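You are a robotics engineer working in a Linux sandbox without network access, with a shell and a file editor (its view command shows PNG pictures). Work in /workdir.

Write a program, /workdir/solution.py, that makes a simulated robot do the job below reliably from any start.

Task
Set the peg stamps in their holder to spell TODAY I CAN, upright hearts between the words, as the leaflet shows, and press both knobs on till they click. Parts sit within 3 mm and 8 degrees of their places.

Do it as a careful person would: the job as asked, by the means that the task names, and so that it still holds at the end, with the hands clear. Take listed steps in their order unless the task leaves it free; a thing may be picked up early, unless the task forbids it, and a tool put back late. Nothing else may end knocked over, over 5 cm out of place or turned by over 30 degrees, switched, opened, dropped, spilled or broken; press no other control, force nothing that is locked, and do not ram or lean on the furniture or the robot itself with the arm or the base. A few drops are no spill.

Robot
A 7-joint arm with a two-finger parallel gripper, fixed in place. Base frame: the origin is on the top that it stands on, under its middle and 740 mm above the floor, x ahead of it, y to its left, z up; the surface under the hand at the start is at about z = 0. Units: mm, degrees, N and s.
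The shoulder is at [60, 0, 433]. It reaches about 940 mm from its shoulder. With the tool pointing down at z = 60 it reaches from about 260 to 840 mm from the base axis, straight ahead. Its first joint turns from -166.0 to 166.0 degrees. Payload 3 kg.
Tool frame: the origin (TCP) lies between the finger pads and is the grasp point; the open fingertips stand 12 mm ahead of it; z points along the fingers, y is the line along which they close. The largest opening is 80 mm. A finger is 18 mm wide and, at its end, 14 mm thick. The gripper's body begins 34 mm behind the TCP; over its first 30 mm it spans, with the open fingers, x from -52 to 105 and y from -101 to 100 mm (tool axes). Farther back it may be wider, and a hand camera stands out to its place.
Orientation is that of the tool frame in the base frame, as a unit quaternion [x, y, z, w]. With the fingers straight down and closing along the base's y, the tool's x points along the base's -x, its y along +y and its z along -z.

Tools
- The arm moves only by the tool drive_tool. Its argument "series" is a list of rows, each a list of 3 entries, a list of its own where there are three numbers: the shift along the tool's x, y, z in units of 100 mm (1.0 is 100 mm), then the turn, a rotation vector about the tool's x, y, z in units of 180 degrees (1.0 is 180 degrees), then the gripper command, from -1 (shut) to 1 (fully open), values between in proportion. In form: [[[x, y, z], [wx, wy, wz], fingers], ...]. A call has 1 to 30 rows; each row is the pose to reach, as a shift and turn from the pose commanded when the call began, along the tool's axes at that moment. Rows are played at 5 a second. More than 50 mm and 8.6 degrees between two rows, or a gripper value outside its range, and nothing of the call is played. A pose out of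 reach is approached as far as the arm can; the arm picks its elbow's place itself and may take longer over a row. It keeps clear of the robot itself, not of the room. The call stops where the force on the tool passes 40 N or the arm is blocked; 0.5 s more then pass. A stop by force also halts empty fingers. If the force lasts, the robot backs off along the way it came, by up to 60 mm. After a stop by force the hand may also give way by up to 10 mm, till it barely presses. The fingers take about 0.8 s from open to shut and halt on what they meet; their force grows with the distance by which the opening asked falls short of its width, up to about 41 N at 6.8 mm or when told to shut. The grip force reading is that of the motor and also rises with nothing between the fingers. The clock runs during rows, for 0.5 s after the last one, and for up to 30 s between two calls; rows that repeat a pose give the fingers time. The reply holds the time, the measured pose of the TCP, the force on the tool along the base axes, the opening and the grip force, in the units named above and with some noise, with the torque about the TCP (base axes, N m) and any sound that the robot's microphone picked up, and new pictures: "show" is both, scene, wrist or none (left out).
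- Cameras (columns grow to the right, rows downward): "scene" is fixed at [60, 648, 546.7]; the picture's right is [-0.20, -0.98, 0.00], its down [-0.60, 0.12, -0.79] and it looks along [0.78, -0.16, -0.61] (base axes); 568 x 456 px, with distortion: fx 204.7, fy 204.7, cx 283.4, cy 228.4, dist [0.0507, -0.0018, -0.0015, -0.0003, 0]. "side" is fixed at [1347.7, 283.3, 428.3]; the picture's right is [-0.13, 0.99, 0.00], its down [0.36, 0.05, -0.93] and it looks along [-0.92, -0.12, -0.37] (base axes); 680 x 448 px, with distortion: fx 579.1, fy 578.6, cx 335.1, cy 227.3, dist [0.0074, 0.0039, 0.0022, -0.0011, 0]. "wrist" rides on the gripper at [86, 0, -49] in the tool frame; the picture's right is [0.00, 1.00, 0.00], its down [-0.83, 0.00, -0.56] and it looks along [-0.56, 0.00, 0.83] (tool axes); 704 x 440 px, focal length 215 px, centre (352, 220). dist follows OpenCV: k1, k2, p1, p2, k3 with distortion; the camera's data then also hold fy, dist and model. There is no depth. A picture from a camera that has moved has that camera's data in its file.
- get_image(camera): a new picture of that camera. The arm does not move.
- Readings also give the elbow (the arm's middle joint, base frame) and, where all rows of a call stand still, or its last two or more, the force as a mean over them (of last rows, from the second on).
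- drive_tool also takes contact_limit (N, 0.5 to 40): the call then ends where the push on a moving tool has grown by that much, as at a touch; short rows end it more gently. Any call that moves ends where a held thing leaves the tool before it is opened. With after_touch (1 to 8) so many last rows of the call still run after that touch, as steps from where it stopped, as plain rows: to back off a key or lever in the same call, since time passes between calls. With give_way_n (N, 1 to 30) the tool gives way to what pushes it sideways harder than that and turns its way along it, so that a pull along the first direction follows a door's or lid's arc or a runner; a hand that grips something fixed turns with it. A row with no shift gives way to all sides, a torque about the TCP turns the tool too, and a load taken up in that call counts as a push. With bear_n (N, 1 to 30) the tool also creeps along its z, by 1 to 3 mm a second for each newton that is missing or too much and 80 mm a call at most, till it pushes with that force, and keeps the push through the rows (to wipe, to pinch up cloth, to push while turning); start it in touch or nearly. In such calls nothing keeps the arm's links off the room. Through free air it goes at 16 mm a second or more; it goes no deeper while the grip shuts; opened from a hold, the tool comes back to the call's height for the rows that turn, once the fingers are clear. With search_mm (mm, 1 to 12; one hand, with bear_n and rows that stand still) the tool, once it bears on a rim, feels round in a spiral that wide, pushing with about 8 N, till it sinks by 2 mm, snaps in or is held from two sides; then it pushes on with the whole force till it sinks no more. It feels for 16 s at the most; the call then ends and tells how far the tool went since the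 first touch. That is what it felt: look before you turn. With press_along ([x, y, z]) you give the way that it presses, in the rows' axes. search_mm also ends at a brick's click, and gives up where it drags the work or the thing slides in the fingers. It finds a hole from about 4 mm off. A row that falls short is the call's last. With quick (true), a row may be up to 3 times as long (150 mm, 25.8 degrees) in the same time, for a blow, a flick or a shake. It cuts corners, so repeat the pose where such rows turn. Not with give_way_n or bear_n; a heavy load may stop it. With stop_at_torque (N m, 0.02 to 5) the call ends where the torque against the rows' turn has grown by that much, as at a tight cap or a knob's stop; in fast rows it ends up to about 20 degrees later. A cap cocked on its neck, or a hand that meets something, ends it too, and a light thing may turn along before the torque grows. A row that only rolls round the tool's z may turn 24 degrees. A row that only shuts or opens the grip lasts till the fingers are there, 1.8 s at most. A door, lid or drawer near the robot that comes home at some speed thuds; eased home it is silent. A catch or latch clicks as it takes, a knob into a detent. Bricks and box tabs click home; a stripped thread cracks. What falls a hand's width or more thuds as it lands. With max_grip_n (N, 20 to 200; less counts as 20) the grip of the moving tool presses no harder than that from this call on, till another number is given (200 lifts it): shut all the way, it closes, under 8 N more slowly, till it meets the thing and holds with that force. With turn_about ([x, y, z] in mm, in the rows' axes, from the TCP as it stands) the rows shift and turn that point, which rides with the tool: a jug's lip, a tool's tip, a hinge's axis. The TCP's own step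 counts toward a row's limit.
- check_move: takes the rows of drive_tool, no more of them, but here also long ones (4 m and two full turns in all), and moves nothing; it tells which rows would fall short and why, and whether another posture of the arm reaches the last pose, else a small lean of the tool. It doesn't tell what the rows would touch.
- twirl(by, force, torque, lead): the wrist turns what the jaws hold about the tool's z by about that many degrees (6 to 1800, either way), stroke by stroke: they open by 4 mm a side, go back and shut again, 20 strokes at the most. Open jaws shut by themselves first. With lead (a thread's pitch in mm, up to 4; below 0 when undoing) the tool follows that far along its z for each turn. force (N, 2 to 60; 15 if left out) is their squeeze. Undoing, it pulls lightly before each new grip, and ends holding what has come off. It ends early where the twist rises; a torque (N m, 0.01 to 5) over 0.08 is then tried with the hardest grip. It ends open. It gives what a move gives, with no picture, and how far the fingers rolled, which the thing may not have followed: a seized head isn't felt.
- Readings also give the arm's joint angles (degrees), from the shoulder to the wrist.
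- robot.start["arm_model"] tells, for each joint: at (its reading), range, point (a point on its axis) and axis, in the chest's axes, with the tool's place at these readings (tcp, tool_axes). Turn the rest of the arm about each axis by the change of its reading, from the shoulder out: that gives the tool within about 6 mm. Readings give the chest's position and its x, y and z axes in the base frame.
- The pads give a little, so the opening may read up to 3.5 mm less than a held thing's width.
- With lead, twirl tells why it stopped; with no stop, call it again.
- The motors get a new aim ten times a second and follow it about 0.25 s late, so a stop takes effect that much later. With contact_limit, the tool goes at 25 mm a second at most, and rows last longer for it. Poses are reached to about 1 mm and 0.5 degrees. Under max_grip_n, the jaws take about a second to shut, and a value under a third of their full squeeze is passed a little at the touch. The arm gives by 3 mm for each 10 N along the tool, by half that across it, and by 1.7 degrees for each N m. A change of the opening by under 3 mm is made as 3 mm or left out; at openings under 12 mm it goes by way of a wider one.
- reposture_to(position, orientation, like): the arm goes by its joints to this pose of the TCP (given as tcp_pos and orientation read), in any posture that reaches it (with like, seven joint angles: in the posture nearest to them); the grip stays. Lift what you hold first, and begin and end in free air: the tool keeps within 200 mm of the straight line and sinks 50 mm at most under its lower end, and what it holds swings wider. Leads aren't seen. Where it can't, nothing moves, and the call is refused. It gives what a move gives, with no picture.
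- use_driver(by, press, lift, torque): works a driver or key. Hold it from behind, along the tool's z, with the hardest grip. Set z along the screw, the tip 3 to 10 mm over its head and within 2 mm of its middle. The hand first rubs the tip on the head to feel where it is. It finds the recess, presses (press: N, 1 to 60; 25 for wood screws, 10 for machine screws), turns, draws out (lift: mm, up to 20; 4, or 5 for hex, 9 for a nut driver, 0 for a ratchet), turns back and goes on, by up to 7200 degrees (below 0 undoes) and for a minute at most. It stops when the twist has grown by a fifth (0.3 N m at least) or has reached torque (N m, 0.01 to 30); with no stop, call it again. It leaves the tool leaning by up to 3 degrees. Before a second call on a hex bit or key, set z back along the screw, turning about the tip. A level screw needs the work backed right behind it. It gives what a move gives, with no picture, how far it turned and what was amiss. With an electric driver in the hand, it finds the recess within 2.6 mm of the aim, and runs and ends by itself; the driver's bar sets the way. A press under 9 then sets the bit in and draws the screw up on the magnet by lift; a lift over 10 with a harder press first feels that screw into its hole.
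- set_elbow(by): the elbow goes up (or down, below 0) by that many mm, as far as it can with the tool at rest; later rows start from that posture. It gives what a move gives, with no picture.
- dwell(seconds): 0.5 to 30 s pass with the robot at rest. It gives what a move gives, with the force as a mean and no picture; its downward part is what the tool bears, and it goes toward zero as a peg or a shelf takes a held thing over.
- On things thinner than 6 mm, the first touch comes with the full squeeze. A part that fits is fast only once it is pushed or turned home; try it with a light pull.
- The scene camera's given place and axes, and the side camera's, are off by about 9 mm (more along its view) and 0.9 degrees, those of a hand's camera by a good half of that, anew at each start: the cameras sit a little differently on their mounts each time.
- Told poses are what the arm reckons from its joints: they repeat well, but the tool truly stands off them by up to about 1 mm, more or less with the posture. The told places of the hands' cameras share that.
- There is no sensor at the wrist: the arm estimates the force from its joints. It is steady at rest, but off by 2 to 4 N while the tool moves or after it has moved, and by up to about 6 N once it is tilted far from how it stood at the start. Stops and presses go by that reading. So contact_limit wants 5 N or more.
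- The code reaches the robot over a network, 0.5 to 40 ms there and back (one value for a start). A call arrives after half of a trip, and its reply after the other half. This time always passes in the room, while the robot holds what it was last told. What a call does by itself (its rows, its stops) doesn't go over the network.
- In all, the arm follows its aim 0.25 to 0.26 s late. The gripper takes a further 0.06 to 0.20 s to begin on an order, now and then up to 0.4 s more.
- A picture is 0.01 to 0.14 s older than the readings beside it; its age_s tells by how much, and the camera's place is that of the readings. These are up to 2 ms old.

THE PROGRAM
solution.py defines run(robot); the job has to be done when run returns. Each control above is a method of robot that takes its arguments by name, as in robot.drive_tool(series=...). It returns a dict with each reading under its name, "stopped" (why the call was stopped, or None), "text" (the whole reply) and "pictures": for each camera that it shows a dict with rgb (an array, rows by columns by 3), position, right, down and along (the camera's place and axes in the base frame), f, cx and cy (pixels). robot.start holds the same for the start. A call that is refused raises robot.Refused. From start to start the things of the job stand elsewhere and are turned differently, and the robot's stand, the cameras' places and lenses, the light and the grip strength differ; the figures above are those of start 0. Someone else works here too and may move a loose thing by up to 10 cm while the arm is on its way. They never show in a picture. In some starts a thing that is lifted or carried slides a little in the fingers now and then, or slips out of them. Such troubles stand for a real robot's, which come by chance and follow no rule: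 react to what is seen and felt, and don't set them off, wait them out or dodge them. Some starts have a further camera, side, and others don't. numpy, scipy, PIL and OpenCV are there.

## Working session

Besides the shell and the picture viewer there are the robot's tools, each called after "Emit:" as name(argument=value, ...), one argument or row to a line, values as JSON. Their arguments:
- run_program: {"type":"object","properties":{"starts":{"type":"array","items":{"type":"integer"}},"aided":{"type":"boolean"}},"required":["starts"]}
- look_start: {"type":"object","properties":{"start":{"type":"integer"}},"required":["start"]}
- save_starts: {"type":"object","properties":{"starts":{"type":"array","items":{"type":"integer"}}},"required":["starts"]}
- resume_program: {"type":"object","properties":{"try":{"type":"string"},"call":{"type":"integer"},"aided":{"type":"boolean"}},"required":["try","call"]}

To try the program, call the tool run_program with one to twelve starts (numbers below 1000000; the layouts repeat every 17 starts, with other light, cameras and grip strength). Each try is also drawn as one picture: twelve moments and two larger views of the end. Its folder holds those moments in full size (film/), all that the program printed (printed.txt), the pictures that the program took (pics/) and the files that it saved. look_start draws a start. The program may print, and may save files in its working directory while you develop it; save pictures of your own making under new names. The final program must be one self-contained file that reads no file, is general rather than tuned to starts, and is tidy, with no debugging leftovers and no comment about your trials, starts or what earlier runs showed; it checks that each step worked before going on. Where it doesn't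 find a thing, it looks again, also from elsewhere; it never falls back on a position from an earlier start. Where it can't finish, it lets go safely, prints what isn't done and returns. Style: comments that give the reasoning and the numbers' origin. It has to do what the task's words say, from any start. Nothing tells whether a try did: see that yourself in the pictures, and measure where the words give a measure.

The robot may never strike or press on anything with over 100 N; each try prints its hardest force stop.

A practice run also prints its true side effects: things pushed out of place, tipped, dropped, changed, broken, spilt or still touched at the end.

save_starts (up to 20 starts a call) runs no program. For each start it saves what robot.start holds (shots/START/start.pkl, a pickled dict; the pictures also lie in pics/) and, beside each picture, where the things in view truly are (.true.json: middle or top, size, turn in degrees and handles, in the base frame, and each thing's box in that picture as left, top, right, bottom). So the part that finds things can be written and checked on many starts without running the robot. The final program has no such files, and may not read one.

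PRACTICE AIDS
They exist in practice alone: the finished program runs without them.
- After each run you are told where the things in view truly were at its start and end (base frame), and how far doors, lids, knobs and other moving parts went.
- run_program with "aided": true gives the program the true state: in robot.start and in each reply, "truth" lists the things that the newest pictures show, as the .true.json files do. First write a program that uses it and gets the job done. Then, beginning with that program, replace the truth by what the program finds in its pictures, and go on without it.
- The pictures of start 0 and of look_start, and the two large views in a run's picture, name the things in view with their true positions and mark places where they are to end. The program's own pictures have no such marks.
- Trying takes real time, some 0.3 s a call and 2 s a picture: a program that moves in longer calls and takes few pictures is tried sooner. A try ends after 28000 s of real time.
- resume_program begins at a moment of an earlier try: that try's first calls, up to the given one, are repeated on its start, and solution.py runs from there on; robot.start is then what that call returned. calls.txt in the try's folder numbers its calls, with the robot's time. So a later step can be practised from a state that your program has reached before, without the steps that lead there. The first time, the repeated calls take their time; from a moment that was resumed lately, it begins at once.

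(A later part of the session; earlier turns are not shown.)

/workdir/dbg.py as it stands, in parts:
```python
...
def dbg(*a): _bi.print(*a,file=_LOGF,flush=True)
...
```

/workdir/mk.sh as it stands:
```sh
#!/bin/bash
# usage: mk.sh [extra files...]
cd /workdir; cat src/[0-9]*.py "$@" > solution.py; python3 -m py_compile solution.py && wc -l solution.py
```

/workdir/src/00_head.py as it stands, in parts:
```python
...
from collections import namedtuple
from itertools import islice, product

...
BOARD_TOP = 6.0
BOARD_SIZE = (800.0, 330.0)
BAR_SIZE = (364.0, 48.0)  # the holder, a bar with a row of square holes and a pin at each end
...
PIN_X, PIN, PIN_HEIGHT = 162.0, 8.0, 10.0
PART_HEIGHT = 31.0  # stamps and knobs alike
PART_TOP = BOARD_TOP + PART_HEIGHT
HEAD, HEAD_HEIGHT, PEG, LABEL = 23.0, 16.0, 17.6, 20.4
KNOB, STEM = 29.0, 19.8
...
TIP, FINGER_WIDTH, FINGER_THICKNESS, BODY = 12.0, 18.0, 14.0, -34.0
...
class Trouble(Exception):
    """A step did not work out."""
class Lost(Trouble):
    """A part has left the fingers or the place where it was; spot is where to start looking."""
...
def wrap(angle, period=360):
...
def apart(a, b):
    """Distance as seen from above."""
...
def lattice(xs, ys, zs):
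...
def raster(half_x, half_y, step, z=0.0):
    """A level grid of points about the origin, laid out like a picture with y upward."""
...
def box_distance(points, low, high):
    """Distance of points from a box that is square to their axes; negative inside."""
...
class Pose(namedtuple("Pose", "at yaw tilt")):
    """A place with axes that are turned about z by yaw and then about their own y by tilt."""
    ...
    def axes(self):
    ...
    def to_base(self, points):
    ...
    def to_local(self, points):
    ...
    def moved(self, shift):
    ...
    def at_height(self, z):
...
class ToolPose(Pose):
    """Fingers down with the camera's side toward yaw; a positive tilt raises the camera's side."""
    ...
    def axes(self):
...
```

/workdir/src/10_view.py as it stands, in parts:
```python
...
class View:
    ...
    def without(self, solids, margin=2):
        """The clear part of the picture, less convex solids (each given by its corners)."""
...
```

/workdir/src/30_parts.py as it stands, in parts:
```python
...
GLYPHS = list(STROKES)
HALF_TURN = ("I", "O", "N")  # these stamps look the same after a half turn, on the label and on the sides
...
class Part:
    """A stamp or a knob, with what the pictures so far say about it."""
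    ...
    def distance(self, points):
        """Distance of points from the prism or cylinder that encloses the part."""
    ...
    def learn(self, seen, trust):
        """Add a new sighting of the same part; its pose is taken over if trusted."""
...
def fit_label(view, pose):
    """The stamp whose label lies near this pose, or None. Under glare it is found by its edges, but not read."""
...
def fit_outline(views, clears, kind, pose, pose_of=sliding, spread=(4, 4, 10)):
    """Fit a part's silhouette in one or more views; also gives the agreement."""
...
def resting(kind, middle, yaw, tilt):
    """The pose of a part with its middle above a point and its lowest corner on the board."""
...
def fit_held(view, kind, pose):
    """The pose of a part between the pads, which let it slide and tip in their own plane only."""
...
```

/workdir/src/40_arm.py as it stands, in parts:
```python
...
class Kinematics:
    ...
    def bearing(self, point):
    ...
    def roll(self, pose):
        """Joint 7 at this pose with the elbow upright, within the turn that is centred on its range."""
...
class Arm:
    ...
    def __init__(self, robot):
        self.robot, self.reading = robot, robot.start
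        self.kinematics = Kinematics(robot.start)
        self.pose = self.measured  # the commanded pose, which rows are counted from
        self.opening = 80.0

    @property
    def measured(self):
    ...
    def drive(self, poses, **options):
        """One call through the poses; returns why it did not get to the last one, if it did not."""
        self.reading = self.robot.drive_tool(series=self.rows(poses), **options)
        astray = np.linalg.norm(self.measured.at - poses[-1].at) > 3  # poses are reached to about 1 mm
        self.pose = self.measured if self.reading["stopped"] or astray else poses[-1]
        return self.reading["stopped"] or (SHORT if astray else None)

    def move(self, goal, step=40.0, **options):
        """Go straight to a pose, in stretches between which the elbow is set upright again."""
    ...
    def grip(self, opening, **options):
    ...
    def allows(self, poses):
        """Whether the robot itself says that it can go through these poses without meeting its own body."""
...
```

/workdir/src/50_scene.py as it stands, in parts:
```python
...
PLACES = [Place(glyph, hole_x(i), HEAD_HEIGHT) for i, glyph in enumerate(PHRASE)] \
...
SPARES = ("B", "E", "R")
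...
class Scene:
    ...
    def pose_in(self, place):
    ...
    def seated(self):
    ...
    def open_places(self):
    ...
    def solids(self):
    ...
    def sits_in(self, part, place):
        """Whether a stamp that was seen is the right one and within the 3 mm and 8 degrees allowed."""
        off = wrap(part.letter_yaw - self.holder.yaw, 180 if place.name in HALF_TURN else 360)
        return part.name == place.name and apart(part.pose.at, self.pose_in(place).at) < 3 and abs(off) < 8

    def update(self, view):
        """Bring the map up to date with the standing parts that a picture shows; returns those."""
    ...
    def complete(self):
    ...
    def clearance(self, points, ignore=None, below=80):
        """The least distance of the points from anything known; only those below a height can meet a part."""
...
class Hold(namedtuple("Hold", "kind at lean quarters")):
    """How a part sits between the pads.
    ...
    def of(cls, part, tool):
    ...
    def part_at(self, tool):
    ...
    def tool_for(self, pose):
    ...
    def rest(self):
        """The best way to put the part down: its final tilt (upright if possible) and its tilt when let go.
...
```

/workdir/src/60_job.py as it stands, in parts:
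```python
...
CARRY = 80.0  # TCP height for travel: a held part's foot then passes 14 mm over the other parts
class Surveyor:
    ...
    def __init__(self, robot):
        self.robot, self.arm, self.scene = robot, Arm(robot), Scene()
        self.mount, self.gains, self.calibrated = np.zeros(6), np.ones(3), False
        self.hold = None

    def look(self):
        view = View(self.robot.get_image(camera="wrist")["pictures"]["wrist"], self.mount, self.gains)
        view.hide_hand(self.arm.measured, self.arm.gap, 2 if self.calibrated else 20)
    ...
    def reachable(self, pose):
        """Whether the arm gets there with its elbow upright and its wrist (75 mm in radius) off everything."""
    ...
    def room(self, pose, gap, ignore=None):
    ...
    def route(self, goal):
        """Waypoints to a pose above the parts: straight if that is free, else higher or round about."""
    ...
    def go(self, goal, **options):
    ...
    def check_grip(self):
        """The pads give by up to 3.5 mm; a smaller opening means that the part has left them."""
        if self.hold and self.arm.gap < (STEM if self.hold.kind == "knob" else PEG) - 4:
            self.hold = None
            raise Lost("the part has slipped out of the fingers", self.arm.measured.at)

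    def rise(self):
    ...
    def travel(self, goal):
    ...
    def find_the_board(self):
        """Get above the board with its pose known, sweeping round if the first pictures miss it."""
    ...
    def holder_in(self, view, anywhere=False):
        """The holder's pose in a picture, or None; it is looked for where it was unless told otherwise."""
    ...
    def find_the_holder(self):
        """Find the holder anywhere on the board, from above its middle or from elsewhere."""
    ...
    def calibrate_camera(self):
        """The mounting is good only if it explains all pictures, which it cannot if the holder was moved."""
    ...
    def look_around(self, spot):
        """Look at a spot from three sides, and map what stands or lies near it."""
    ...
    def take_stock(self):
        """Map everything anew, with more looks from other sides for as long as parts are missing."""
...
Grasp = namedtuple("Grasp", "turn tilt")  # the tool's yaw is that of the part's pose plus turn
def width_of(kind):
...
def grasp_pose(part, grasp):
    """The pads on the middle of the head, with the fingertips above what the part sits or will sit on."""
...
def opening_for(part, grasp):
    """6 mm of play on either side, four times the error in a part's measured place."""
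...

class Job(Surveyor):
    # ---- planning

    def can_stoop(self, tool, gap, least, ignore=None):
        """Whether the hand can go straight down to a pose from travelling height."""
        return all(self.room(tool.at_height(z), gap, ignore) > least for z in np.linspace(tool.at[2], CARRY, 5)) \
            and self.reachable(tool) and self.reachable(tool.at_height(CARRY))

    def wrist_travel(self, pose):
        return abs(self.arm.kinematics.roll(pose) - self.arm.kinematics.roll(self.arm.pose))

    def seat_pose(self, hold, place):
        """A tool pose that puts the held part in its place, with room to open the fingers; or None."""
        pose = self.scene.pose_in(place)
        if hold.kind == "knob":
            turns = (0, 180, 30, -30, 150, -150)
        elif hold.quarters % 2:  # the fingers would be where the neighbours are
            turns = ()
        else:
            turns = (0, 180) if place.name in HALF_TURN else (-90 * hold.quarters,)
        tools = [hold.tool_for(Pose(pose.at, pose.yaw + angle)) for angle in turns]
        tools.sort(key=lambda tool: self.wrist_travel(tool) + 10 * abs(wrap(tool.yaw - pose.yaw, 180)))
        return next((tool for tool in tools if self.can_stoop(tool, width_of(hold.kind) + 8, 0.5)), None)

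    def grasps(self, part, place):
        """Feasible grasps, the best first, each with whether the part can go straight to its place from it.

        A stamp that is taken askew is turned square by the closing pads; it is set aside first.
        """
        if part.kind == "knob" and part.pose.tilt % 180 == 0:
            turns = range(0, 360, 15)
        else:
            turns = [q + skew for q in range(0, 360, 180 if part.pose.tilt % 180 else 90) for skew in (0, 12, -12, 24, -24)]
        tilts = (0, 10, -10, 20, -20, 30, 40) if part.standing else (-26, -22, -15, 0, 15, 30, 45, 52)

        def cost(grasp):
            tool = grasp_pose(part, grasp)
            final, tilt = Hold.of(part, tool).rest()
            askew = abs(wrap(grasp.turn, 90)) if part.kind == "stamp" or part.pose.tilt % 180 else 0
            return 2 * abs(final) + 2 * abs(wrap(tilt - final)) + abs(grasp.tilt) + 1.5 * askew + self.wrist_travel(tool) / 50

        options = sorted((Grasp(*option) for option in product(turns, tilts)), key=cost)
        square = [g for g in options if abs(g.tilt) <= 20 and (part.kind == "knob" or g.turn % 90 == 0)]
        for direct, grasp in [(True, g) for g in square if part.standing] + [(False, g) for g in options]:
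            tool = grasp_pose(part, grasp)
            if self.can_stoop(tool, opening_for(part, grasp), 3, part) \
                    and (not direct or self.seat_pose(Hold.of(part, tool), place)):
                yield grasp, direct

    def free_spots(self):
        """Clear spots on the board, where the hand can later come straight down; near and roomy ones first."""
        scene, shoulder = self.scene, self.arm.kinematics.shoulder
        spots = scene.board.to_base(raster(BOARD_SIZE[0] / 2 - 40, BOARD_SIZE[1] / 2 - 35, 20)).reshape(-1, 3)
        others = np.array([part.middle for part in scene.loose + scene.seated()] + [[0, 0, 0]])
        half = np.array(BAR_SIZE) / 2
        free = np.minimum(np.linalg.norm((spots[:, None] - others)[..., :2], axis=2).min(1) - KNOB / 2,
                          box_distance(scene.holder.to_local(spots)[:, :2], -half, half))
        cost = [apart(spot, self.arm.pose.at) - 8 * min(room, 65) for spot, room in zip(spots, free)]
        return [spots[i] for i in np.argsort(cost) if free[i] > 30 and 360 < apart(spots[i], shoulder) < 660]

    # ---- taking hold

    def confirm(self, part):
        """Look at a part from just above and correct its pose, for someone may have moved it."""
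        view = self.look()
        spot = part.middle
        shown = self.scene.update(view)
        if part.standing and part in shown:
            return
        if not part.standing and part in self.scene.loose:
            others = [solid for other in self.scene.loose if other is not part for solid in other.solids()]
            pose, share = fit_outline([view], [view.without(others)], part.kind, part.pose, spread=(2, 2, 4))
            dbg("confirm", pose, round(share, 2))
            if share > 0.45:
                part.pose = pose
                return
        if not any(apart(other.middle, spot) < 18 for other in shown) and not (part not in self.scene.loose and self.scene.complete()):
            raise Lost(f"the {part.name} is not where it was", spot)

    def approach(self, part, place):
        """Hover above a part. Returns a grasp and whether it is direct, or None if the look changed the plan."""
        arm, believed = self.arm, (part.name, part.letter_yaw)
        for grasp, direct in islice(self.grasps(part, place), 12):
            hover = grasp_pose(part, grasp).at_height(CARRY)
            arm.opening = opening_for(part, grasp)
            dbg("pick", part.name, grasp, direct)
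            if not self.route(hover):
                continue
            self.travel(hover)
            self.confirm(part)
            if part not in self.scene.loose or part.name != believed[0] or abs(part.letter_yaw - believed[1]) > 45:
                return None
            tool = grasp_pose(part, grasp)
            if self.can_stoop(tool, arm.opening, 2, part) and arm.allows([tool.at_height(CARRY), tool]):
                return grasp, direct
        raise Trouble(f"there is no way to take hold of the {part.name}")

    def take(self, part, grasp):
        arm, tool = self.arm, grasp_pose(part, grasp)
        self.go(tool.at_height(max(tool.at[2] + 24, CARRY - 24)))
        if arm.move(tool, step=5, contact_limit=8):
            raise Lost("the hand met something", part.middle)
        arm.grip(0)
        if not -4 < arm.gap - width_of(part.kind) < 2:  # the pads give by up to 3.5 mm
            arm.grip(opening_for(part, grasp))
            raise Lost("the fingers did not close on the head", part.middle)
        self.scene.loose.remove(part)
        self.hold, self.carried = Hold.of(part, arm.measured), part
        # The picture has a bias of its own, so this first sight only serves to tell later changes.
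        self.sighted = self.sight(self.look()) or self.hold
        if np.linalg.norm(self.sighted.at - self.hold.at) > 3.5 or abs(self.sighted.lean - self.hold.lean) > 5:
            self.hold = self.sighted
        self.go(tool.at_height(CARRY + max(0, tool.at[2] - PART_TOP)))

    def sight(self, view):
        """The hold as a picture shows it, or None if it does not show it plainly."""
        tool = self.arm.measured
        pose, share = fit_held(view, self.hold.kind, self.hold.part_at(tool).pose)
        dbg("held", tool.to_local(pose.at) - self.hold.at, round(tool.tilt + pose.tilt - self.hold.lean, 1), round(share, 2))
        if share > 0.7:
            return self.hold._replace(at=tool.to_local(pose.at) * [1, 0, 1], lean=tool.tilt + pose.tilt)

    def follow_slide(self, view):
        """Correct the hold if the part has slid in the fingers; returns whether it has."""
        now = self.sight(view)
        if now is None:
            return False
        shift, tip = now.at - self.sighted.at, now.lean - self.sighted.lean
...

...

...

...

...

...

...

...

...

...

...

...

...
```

```bash
cd /workdir && python3 - <<'E'
def sub(path,old,new,cnt=1):
    s=open(path).read()
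    assert s.count(old)>=1,(path,old)
    assert cnt!=1 or s.count(old)==1,(path,old,s.count(old))
    open(path,'w').write(s.replace(old,new))
A='src/40_arm.py'
sub(A,'''        self.opening = 80.0
''','''        self.opening = 80.0
        self.sounds = []
''')
sub(A,'''        astray = np.linalg''','''        self.sounds.append(str(self.reading.get("heard")))
        astray = np.linalg''')
S='src/50_scene.py'
sub(S,'''        """Whether a stamp that was seen is the right one and within the 3 mm and 8 degrees allowed."""
''','''        """Whether a stamp that was read is the right one and within the 3 mm and 8 degrees allowed."""
''')
J='src/60_job.py'
sub(J,'''        self.hold = None

    def look(self):''','''        self.hold = None
        self.mishaps = []  # where a part fell or the hand met something

    def look(self):''')
sub(J,'''        if self.hold and self.arm.gap < (STEM if self.hold.kind == "knob" else PEG) - 4:
            self.hold = None
''','''        if self.hold and (self.arm.gap < (STEM if self.hold.kind == "knob" else PEG) - 4
                          or "left the tool" in str(self.arm.reading["stopped"])):
            self.hold = None
            self.mishaps.append(self.arm.measured.at)
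''')
s=open(J).read()
i=s.index('class Job(Surveyor):')
s=s[:i]+'''class Job(Surveyor):
    """Takes the parts to their places."""

    def __init__(self, robot):
        super().__init__(robot)
        self.carried = None  # the held part as it was on the map
        self.sighted = None  # its hold as the pictures show it
        self.failed = []  # tool poses at which a grasp went wrong
        self.homes = {}  # where the spare stamps stood

    # ---- planning

    def can_stoop(self, tool, gap, least, ignore=None):
        """Whether the hand can go straight down to a pose from travelling height."""
        return all(self.room(tool.at_height(z), gap, ignore) > least for z in np.linspace(tool.at[2], CARRY, 5)) \\
            and self.reachable(tool) and self.reachable(tool.at_height(CARRY))

    def wrist_travel(self, pose):
        return abs(self.arm.kinematics.roll(pose) - self.arm.kinematics.roll(self.arm.pose))

    def seat_pose(self, hold, place):
        """A tool pose that puts the held part in its place, with room to open the fingers; or None."""
        pose = self.scene.pose_in(place)
        if hold.kind == "knob":
            turns = (0, 180, 30, -30, 150, -150)
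        elif hold.quarters % 2:  # the fingers would be where the neighbours are
            turns = ()
        else:
            turns = (0, 180) if place.name in HALF_TURN else (-90 * hold.quarters,)
        tools = [hold.tool_for(Pose(pose.at, pose.yaw + angle)) for angle in turns]
        tools.sort(key=lambda tool: self.wrist_travel(tool) + 10 * abs(wrap(tool.yaw - pose.yaw, 180)))
        return next((tool for tool in tools if self.can_stoop(tool, width_of(hold.kind) + 8, 0.5)), None)

    def grasps(self, part, place):
        """Feasible grasps, the best first, each with whether the part can go straight to a place from it.

        A stamp that is taken askew is turned square by the closing pads; it is set aside first.
        """
        if part.kind == "knob" and part.pose.tilt % 180 == 0:
            turns = range(0, 360, 15)
        else:
            turns = [q + skew for q in range(0, 360, 180 if part.pose.tilt % 180 else 90) for skew in (0, 12, -12, 24, -24)]
        tilts = (0, 10, -10, 20, -20, 30, 40) if part.standing else (-26, -22, -15, 0, 15, 30, 45, 52)

        def cost(grasp):
            tool = grasp_pose(part, grasp)
            final, tilt = Hold.of(part, tool).rest()
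            askew = abs(wrap(grasp.turn, 90)) if part.kind == "stamp" or part.pose.tilt % 180 else 0
            failures = sum(apart(tool.at, bad.at) < 10 and abs(wrap(tool.yaw - bad.yaw)) + abs(tool.tilt - bad.tilt) < 8
                           for bad in self.failed)
            return 2 * abs(final) + 2 * abs(wrap(tilt - final)) + abs(grasp.tilt) + 1.5 * askew \\
                + self.wrist_travel(tool) / 50 + 25 * failures

        options = sorted((Grasp(*option) for option in product(turns, tilts)), key=cost)
        square = [g for g in options if abs(g.tilt) <= 20 and (part.kind == "knob" or g.turn % 90 == 0)]
        for direct, grasp in [(True, g) for g in square if part.standing and place] + [(False, g) for g in options]:
            tool = grasp_pose(part, grasp)
            if self.can_stoop(tool, opening_for(part, grasp), 3, part) \\
                    and (not direct or self.seat_pose(Hold.of(part, tool), place)):
                yield grasp, direct

    def free_poses(self):
        """Places and headings for a part on the bare board; near and roomy ones first.

        They lie where the hand can come straight down, and face along or across the arm, so that
        joint 7 can later turn the hand to any of the part's four sides.
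        """
        scene, kinematics = self.scene, self.arm.kinematics
        spots = scene.board.to_base(raster(BOARD_SIZE[0] / 2 - 40, BOARD_SIZE[1] / 2 - 35, 20)).reshape(-1, 3)
        others = np.array([part.middle for part in scene.loose + scene.seated()] + [[0, 0, 0]])
        half = np.array(BAR_SIZE) / 2
        free = np.minimum(np.linalg.norm((spots[:, None] - others)[..., :2], axis=2).min(1) - KNOB / 2,
                          box_distance(scene.holder.to_local(spots)[:, :2], -half, half))
        cost = [apart(spot, self.arm.pose.at) - 8 * min(room, 65) for spot, room in zip(spots, free)]
        spots = [spots[i] for i in np.argsort(cost) if free[i] > 30 and 360 < apart(spots[i], kinematics.shoulder) < 660]
        for spot in spots[:60]:
            yaws = [kinematics.bearing(spot) + quarter + off for quarter in range(0, 360, 90) for off in (0, 15, -15)]
            for yaw in sorted(yaws, key=lambda yaw: self.wrist_travel(ToolPose(spot, yaw))):
                yield Pose(spot, yaw)

    # ---- taking hold

    def confirm(self, part):
        """Look at a part from just above and correct its pose, for someone may have moved it."""
        scene, spot, view = self.scene, part.middle, self.look()
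        shown = scene.update(view)
        if part in shown:
            return
        if part not in scene.loose:
            if scene.complete():  # the same picture shows where it has gone
                return
        elif part.standing and part.kind == "stamp":
            seen = fit_label(view, part.pose)
            if seen:
                return part.learn(seen, trust=True)
        else:
            others = [solid for other in scene.loose + scene.seated() if other is not part for solid in other.solids()]
            pose, share = fit_outline([view], [view.without(others)], part.kind, part.pose, spread=(2, 2, 4))
            dbg("confirm", pose, round(share, 2))
            if share > 0.45:
                part.pose = pose
                return
        self.failed.append(self.arm.pose)
        raise Lost(f"the {part.name} is not where it was", spot)

    def approach(self, part, place):
        """Hover above a part. Returns a grasp and whether it is direct, or None if the look changed the plan."""
        arm, believed = self.arm, (part.name, part.letter_yaw)
        for grasp, direct in islice(self.grasps(part, place), 12):
            hover = grasp_pose(part, grasp).at_height(CARRY)
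            arm.opening = opening_for(part, grasp)
            dbg("pick", part.name, part.pose, grasp, direct)
            if not self.route(hover):
                continue
            self.travel(hover)
            self.confirm(part)
            if part not in self.scene.loose or part.name != believed[0] or abs(part.letter_yaw - believed[1]) > 45:
                return None
            tool = grasp_pose(part, grasp)
            if self.can_stoop(tool, arm.opening, 2, part) and arm.allows([tool.at_height(CARRY), tool]):
                return grasp, direct
        raise Trouble(f"there is no way to take hold of the {part.name}")

    def take(self, part, grasp):
        arm, tool = self.arm, grasp_pose(part, grasp)
        self.go(tool.at_height(max(tool.at[2] + 24, CARRY - 24)))
        blocked = arm.move(tool, step=5, contact_limit=8)
        if not blocked:
            arm.grip(0)
        if blocked or not -4 < arm.gap - width_of(part.kind) < 2:  # the pads give by up to 3.5 mm
            arm.grip(opening_for(part, grasp))
            self.failed.append(tool)
            self.mishaps.append(tool.at)
            raise Lost("the hand met something" if blocked else "the fingers did not close on the head", part.middle)
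        self.scene.loose.remove(part)
        self.hold, self.carried = Hold.of(part, arm.measured), part
        # The picture has a bias of its own, so this first sight only serves to tell later changes.
        self.sighted = self.sight(self.look()) or self.hold
        if np.linalg.norm(self.sighted.at - self.hold.at) > 3.5 or abs(self.sighted.lean - self.hold.lean) > 5:
            self.hold = self.sighted
        self.go(tool.at_height(CARRY + max(0, tool.at[2] - PART_TOP)))

    def sight(self, view):
        """The hold as a picture shows it, or None if it does not show it plainly."""
        tool = self.arm.measured
        pose, share = fit_held(view, self.hold.kind, self.hold.part_at(tool).pose)
        dbg("held", tool.to_local(pose.at) - self.hold.at, round(tool.tilt + pose.tilt - self.hold.lean, 1), round(share, 2))
        if share > 0.7:
            return self.hold._replace(at=tool.to_local(pose.at) * [1, 0, 1], lean=tool.tilt + pose.tilt)

    def follow_slide(self, view):
        """Correct the hold if the part has slid in the fingers; returns whether it has."""
        now = self.sight(view)
        if now is None:
            return False
        shift, tip = now.at - self.sighted.at, now.lean - self.sighted.lean
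        # Light alone changes the fit by up to 1.2 mm along the line of sight and by 2 degrees.
        if np.linalg.norm(shift) < 1.5 and abs(tip) < 3:
            return False
        self.hold = self.hold._replace(at=self.hold.at + shift, lean=self.hold.lean + tip * (abs(tip) >= 3))
        self.sighted = now
        return True

    # ---- setting down

    def lower(self, tool, above, beyond):
        """Go down toward a pose, the last stretch by feel; returns how far above it the tool ends."""
        self.go(tool.moved([0, 0, above]))
        self.arm.move(tool.moved([0, 0, -beyond]), step=2, contact_limit=6)
        self.check_grip()
        return self.arm.measured.at[2] - tool.at[2]

    def release(self, play):
        self.arm.grip(width_of(self.hold.kind) + play)
        self.hold = None
        self.rise()

    def aside_pose(self, home):
        """A tool pose that puts the held part on the board: as at home if that can be, else anywhere."""
        hold, (final, tilt) = self.hold, self.hold.rest()
        wanted = [Pose(home.at + shift, home.yaw - 90 * hold.quarters) for shift in lattice(*[[0, 15, -15]] * 2, [0])] \\
            if home and self.carried.standing else []
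        for pose in chain(wanted, self.free_poses()):
            tool = hold.tool_for(resting(hold.kind, pose.at, pose.yaw, tilt))
            if self.can_put(tool) and self.route(tool.at_height(CARRY)):
                return tool
        raise Trouble("there is no free spot")

    def can_put(self, tool):
        load = np.concatenate(self.hold.part_at(tool).solids())
        return self.scene.clearance(load + [0, 0, 6]) > 5 and self.can_stoop(tool, width_of(self.hold.kind) + 12, 1.5)

    def set_aside(self, home=None):
        """Put the held part on the board, as upright as the hold allows."""
        for _ in range(4):
            tool = self.aside_pose(home)
            self.travel(tool.at_height(CARRY))
            view = self.look()
            self.scene.update(view)
            if not self.follow_slide(view) and self.can_put(tool):
                break
        short = self.lower(tool, 14, 5)
        dbg("aside", tool, self.hold.rest(), round(short, 1))
        if short > 10:
            self.scene.loose.append(Part("stamp", resting("stamp", self.hold.part_at(tool).middle, tool.yaw, 90)))
            raise Trouble("something is in the way")
        hold, part, (final, _) = self.hold, self.carried, self.hold.rest()
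        pose = resting(hold.kind, hold.part_at(tool).middle, tool.yaw, final)
        if part.standing and final == 0:
            part.pose = Pose(pose.at, tool.yaw + 90 * round((part.pose.yaw - part.letter_yaw) / 90 + hold.quarters))
        else:
            part = Part(hold.kind, pose, sharpness=0.1 * (final == 0))
        self.scene.loose.append(part)
        self.release(12)

    def line_up(self, place):
        """Hover over a place and measure the part and the holder; returns the tool's goal, or None if it has none."""
        for _ in range(4):
            tool = self.seat_pose(self.hold, place)
            if tool is None:
                return None
            self.travel(tool.at_height(tool.at[2] + 45))
            view = self.look()
            self.follow_slide(view)
            holder = self.holder_in(view)
            if holder is None:
                self.find_the_holder()
                continue
            self.scene.holder = holder
            tool = self.seat_pose(self.hold, place)
            if tool and apart(tool.at, self.arm.pose.at) < 6:
                return tool
        raise Trouble("the holder does not stay put")

    def seat(self, place):
        """Carry the held part to its place and set it in."""
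        arm, scene = self.arm, self.scene
        tool = self.line_up(place)
        if tool is None:
            return self.set_aside()
        arm.sounds = []
        depth = PIN_HEIGHT if place.name == "knob" else PART_HEIGHT - HEAD_HEIGHT
        short = self.lower(tool, depth + 8, 4)
        dbg("seat", place, "short", round(short, 1), (arm.measured.at - tool.at))
        if short > depth + 7:
            raise Trouble("something is in the way")
        if short > depth / 2:  # it stands on the rim
            arm.drive([arm.pose] * 6, bear_n=10, search_mm=4, press_along=(-arm.pose.axes[2]).tolist())
            self.check_grip()
            short = arm.measured.at[2] - tool.at[2]
            dbg("searched", round(short, 1), (arm.measured.at - tool.at))
        if short > depth / 2:
            raise Trouble("the part does not go in")
        if place.name == "knob":
            self.press_home()
        self.release(8)
        if place.name != "knob":
            # The search may have drawn the holder along by a mm or two.
            view = self.look()
            scene.holder = self.holder_in(view) or scene.holder
            seen = fit_label(view, scene.pose_in(place))
            dbg("seated", seen and (seen.name, seen.pose.at - scene.pose_in(place).at, seen.letter_yaw - scene.holder.yaw))
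            if not seen or seen.name in GLYPHS and not scene.sits_in(seen, place):
                raise Lost("the stamp is not seen in its place", scene.pose_in(place).at)
        scene.filled.add(place)

    def press_home(self):
        """Push harder and harder till the knob clicks. The arm gives by 3 mm for each 10 N."""
        def clicked():
            return any("snap" in sound or "click" in sound for sound in self.arm.sounds)

        for force in (18, 26, 34):
            if not clicked():
                self.arm.move(self.arm.pose.moved([0, 0, -4 - 0.3 * force]), step=1.5, contact_limit=force)
                self.check_grip()
        if not clicked():
            raise Trouble("the knob does not click")

    # ---- the whole of it

    def part_for(self, name, goal):
        """The nearest part of this name; failing that, a stamp that cannot be read as it lies."""
        for wanted in (name, "knob" if name == "knob" else "stamp"):
            parts = [part for part in self.scene.loose if part.name == wanted]
            if parts:
                return min(parts, key=lambda part: apart(part.middle, goal) - 1000 * part.standing)
        raise Trouble(f"no {name} is on the map")

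    def shift(self, part, place=None, home=None):
        """One go at moving a part: to a place in the holder if it can be taken straight there, else aside."""
        try:
            plan = self.approach(part, place)
            if plan:
                grasp, direct = plan
                self.take(part, grasp)
                self.seat(place) if direct else self.set_aside(home)
        except Lost as lost:
            print(f"Looking again: {lost}.")
            dbg("LOST", lost)
            self.rise()
            self.look_around(lost.spot)

    def fill(self, place):
        for _ in range(12):
            if place in self.scene.filled:
                return
            goal = self.scene.pose_in(place)
            part = self.part_for(place.name, goal.at)
            column = goal.to_base(lattice([-10, 0, 10], [-10, 0, 10], [-8, 2, 12]))
            blocker = next((other for other in self.scene.loose if other is not part and other.distance(column).min() < 2), None)
            self.shift(blocker) if blocker else self.shift(part, place)
        raise Trouble(f"the {place.name} does not get to its place")

    def upset_spares(self):
        """The spare stamps that stood next to a mishap and no longer stand as they did."""
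        def stands(name, home):
            return any(part.name == name and apart(part.pose.at, home.at) < 35 and abs(wrap(part.letter_yaw - home.yaw)) < 22
                       for part in self.scene.loose)

        return [name for name, home in self.homes.items()
                if any(apart(home.at, spot) < 90 for spot in self.mishaps) and not stands(name, home)]

    def note_spares(self):
        for part in self.scene.loose:
            if part.name in SPARES and all(apart(part.middle, spot) > 120 for spot in self.mishaps):
                self.homes[part.name] = Pose(part.pose.at, part.letter_yaw)

    def put_spares_back(self):
        for _ in range(6):
            for name in self.upset_spares()[:1]:
                self.shift(self.part_for(name, self.homes[name].at), home=self.homes[name])

    def clear_hand(self):
        """Get the hand up and empty."""
        self.rise()
        if self.hold:
            self.set_aside()

    def undone(self):
        return [f"the {'heart' if place.name == '*' else place.name} is not in its place" for place in self.scene.open_places()] \\
            + [f"the spare {name} is not back in its place" for name in self.upset_spares()]

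    def work(self):
        """Each round begins by taking stock, so the last one checks the finished holder stamp by stamp."""
        for _ in range(8):
            try:
                self.clear_hand()
                if len(self.scene.leaflet_sides) > 1:
                    self.find_the_board()
                if not self.calibrated:
                    self.calibrate_camera()
                self.take_stock()
                self.note_spares()
                if not self.undone():
                    return
                for place in PLACES:
                    self.fill(place)
                self.put_spares_back()
            except (Trouble, self.robot.Refused) as trouble:
                print(f"Taking stock again: {trouble}.")
                dbg("TROUBLE", trouble)

    def withdraw(self):
        """Leave the hand empty and well above the work."""
        try:
            self.clear_hand()
        except (Trouble, self.robot.Refused):
            if self.hold:  # no free spot can be reached, so put it down by feel where the hand is
                self.arm.move(self.arm.pose.at_height(BOARD_TOP + TIP), step=3, contact_limit=6)
                self.arm.grip(width_of(self.hold.kind) + 12)
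        if self.arm.pose.at[2] < 150:
            self.arm.move(self.arm.pose.at_height(150))


def run(robot):
    job = Job(robot)
    job.work()
    job.withdraw()
    undone = job.undone()
    print("Not done: " + "; ".join(undone) + "." if undone else "Done: the holder reads TODAY I CAN and both knobs have clicked.")
'''
open(J,'w').write(s)
sub('src/00_head.py','from itertools import islice, product','from itertools import chain, islice, product')
E
./mk.sh dbg.py
```

```text
1700 solution.py
```

Emit:
run_program(
  starts=[5,2],
  aided=true,
)

```text
start 5: the program ran to its end; ended at 701 s after 497 calls; force stops 0; side effects: none; picture: runs/010_start5/film.png
truly, at the start (base frame, mm): stamp holder middle [508.0, 202.0, 19.0], turned -179.0 degrees; letter t stamp middle [267.0, 245.0, 22.0], turned 101.0 degrees; letter o stamp middle [759.0, 190.0, 22.0], turned -175.0 degrees; letter d stamp middle [677.0, 329.0, 22.0], turned -89.0 degrees; letter a stamp middle [187.0, 323.0, 22.0], turned 175.0 degrees; letter y stamp middle [757.0, 330.0, 22.0], turned -179.0 degrees; heart stamp middle [828.0, 261.0, 22.0], turned 1.0 degrees; letter i stamp middle [188.0, 253.0, 22.0], turned -174.0 degrees; heart stamp middle [357.0, 327.0, 22.0], turned -95.0 degrees; letter c stamp middle [775.0, 256.0, 22.0], turned 172.0 degrees; letter a stamp middle [829.0, 191.0, 22.0], turned -176.0 degrees; letter n stamp middle [259.0, 184.0, 22.0], turned 177.0 degrees; holder knob middle [545.0, 311.0, 22.0], turned 66.0 degrees; holder knob middle [434.0, 308.0, 22.0], turned -143.0 degrees; stamping board middle [508.0, 237.0, 3.0], turned -179.0 degrees; prompt stamp leaflet middle [398.0, -54.0, 133.0], turned 179.0 degrees
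truly, at the end (base frame, mm): stamp holder middle [508.0, 202.0, 19.0], turned -180.0 degrees; letter t stamp middle [633.0, 203.0, 23.0], turned -180.0 degrees; letter o stamp middle [608.0, 202.0, 23.0], turned -179.0 degrees; letter d stamp middle [583.0, 202.0, 23.0], turned -180.0 degrees; letter a stamp middle [408.0, 201.0, 23.0], turned -179.0 degrees; letter y stamp middle [532.0, 202.0, 23.0], turned 180.0 degrees; heart stamp middle [458.0, 201.0, 23.0], turned -179.0 degrees; letter i stamp middle [482.0, 201.0, 23.0], turned -180.0 degrees; heart stamp middle [507.0, 202.0, 23.0], turned -179.0 degrees; letter c stamp middle [432.0, 201.0, 23.0], turned -180.0 degrees; letter a stamp middle [558.0, 202.0, 23.0], turned -179.0 degrees; letter n stamp middle [383.0, 201.0, 23.0], turned -179.0 degrees; holder knob middle [670.0, 203.0, 38.0], turned 61.0 degrees; holder knob middle [346.0, 200.0, 38.0], turned -176.0 degrees; stamping board middle [508.0, 237.0, 3.0], turned -179.0 degrees; letter b stamp middle [827.0, 331.0, 22.0], turned -179.0 degrees
Taking stock again: there is no way to take hold of the O.
Taking stock again: the holder is not to be seen.
Taking stock again: the holder is not to be seen.
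Taking stock again: the holder is not to be seen.
Taking stock again: the holder is not to be seen.
Taking stock again: the holder is not to be seen.
Taking stock again: the holder is not to be seen.
Not done: the T is not in its place; the O is not in its place; the D is not in its place; the A is not in its place; the Y is not in its place; the heart is not in its place; the I is not in its place; the heart is not in its place; the C is not in its place; the A is not in its place; the N is not in its place.

start 2: the program ran to its end; ended at 732 s after 533 calls; force stops 0; side effects: none; picture: runs/010_start2/film.png
truly, at the start (base frame, mm): stamp holder middle [538.0, 129.0, 19.0], turned 178.0 degrees; letter t stamp middle [290.0, 193.0, 22.0], turned 178.0 degrees; letter o stamp middle [787.0, 105.0, 22.0], turned -178.0 degrees; letter d stamp middle [714.0, 262.0, 22.0], turned -95.0 degrees; letter a stamp middle [222.0, 265.0, 22.0], turned 172.0 degrees; letter y stamp middle [792.0, 245.0, 22.0], turned 178.0 degrees; heart stamp middle [859.0, 173.0, 22.0], turned -2.0 degrees; letter i stamp middle [220.0, 196.0, 22.0], turned -177.0 degrees; heart stamp middle [362.0, 279.0, 22.0], turned 62.0 degrees; letter c stamp middle [789.0, 175.0, 22.0], turned 88.0 degrees; letter a stamp middle [846.0, 112.0, 22.0], turned -122.0 degrees; letter n stamp middle [287.0, 123.0, 22.0], turned 174.0 degrees; holder knob middle [568.0, 263.0, 22.0], turned -106.0 degrees; holder knob middle [482.0, 256.0, 22.0], turned 178.0 degrees; letter e stamp middle [292.0, 263.0, 22.0], turned -175.0 degrees; letter r stamp middle [217.0, 126.0, 22.0], turned 178.0 degrees
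truly, at the end (base frame, mm): stamp holder middle [538.0, 129.0, 19.0], turned 178.0 degrees; letter t stamp middle [663.0, 125.0, 23.0], turned 179.0 degrees; letter o stamp middle [637.0, 125.0, 23.0], turned 178.0 degrees; letter d stamp middle [613.0, 126.0, 23.0], turned 179.0 degrees; letter a stamp middle [438.0, 133.0, 23.0], turned 178.0 degrees; letter y stamp middle [562.0, 128.0, 23.0], turned 178.0 degrees; heart stamp middle [488.0, 131.0, 23.0], turned 178.0 degrees; letter i stamp middle [513.0, 130.0, 23.0], turned 178.0 degrees; heart stamp middle [538.0, 130.0, 23.0], turned 178.0 degrees; letter c stamp middle [463.0, 132.0, 23.0], turned 178.0 degrees; letter a stamp middle [587.0, 127.0, 23.0], turned 178.0 degrees; letter n stamp middle [413.0, 133.0, 23.0], turned 178.0 degrees; holder knob middle [700.0, 123.0, 38.0], turned -100.0 degrees; holder knob middle [376.0, 135.0, 38.0], turned 167.0 degrees; stamping board middle [539.0, 164.0, 3.0], turned 178.0 degrees; prompt stamp leaflet middle [586.0, -154.0, 133.0], turned -180.0 degrees
Taking stock again: there is no way to take hold of the T.
Taking stock again: the holder is not to be seen.
Taking stock again: the holder is not to be seen.
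Taking stock again: the holder is not to be seen.
Taking stock again: the holder is not to be seen.
Taking stock again: the holder is not to be seen.
Taking stock again: the holder is not to be seen.
Not done: the T is not in its place; the O is not in its place; the D is not in its place; the A is not in its place; the Y is not in its place; the heart is not in its place; the I is not in its place; the heart is not in its place; the C is not in its place; the A is not in its place; the N is not in its place.
```

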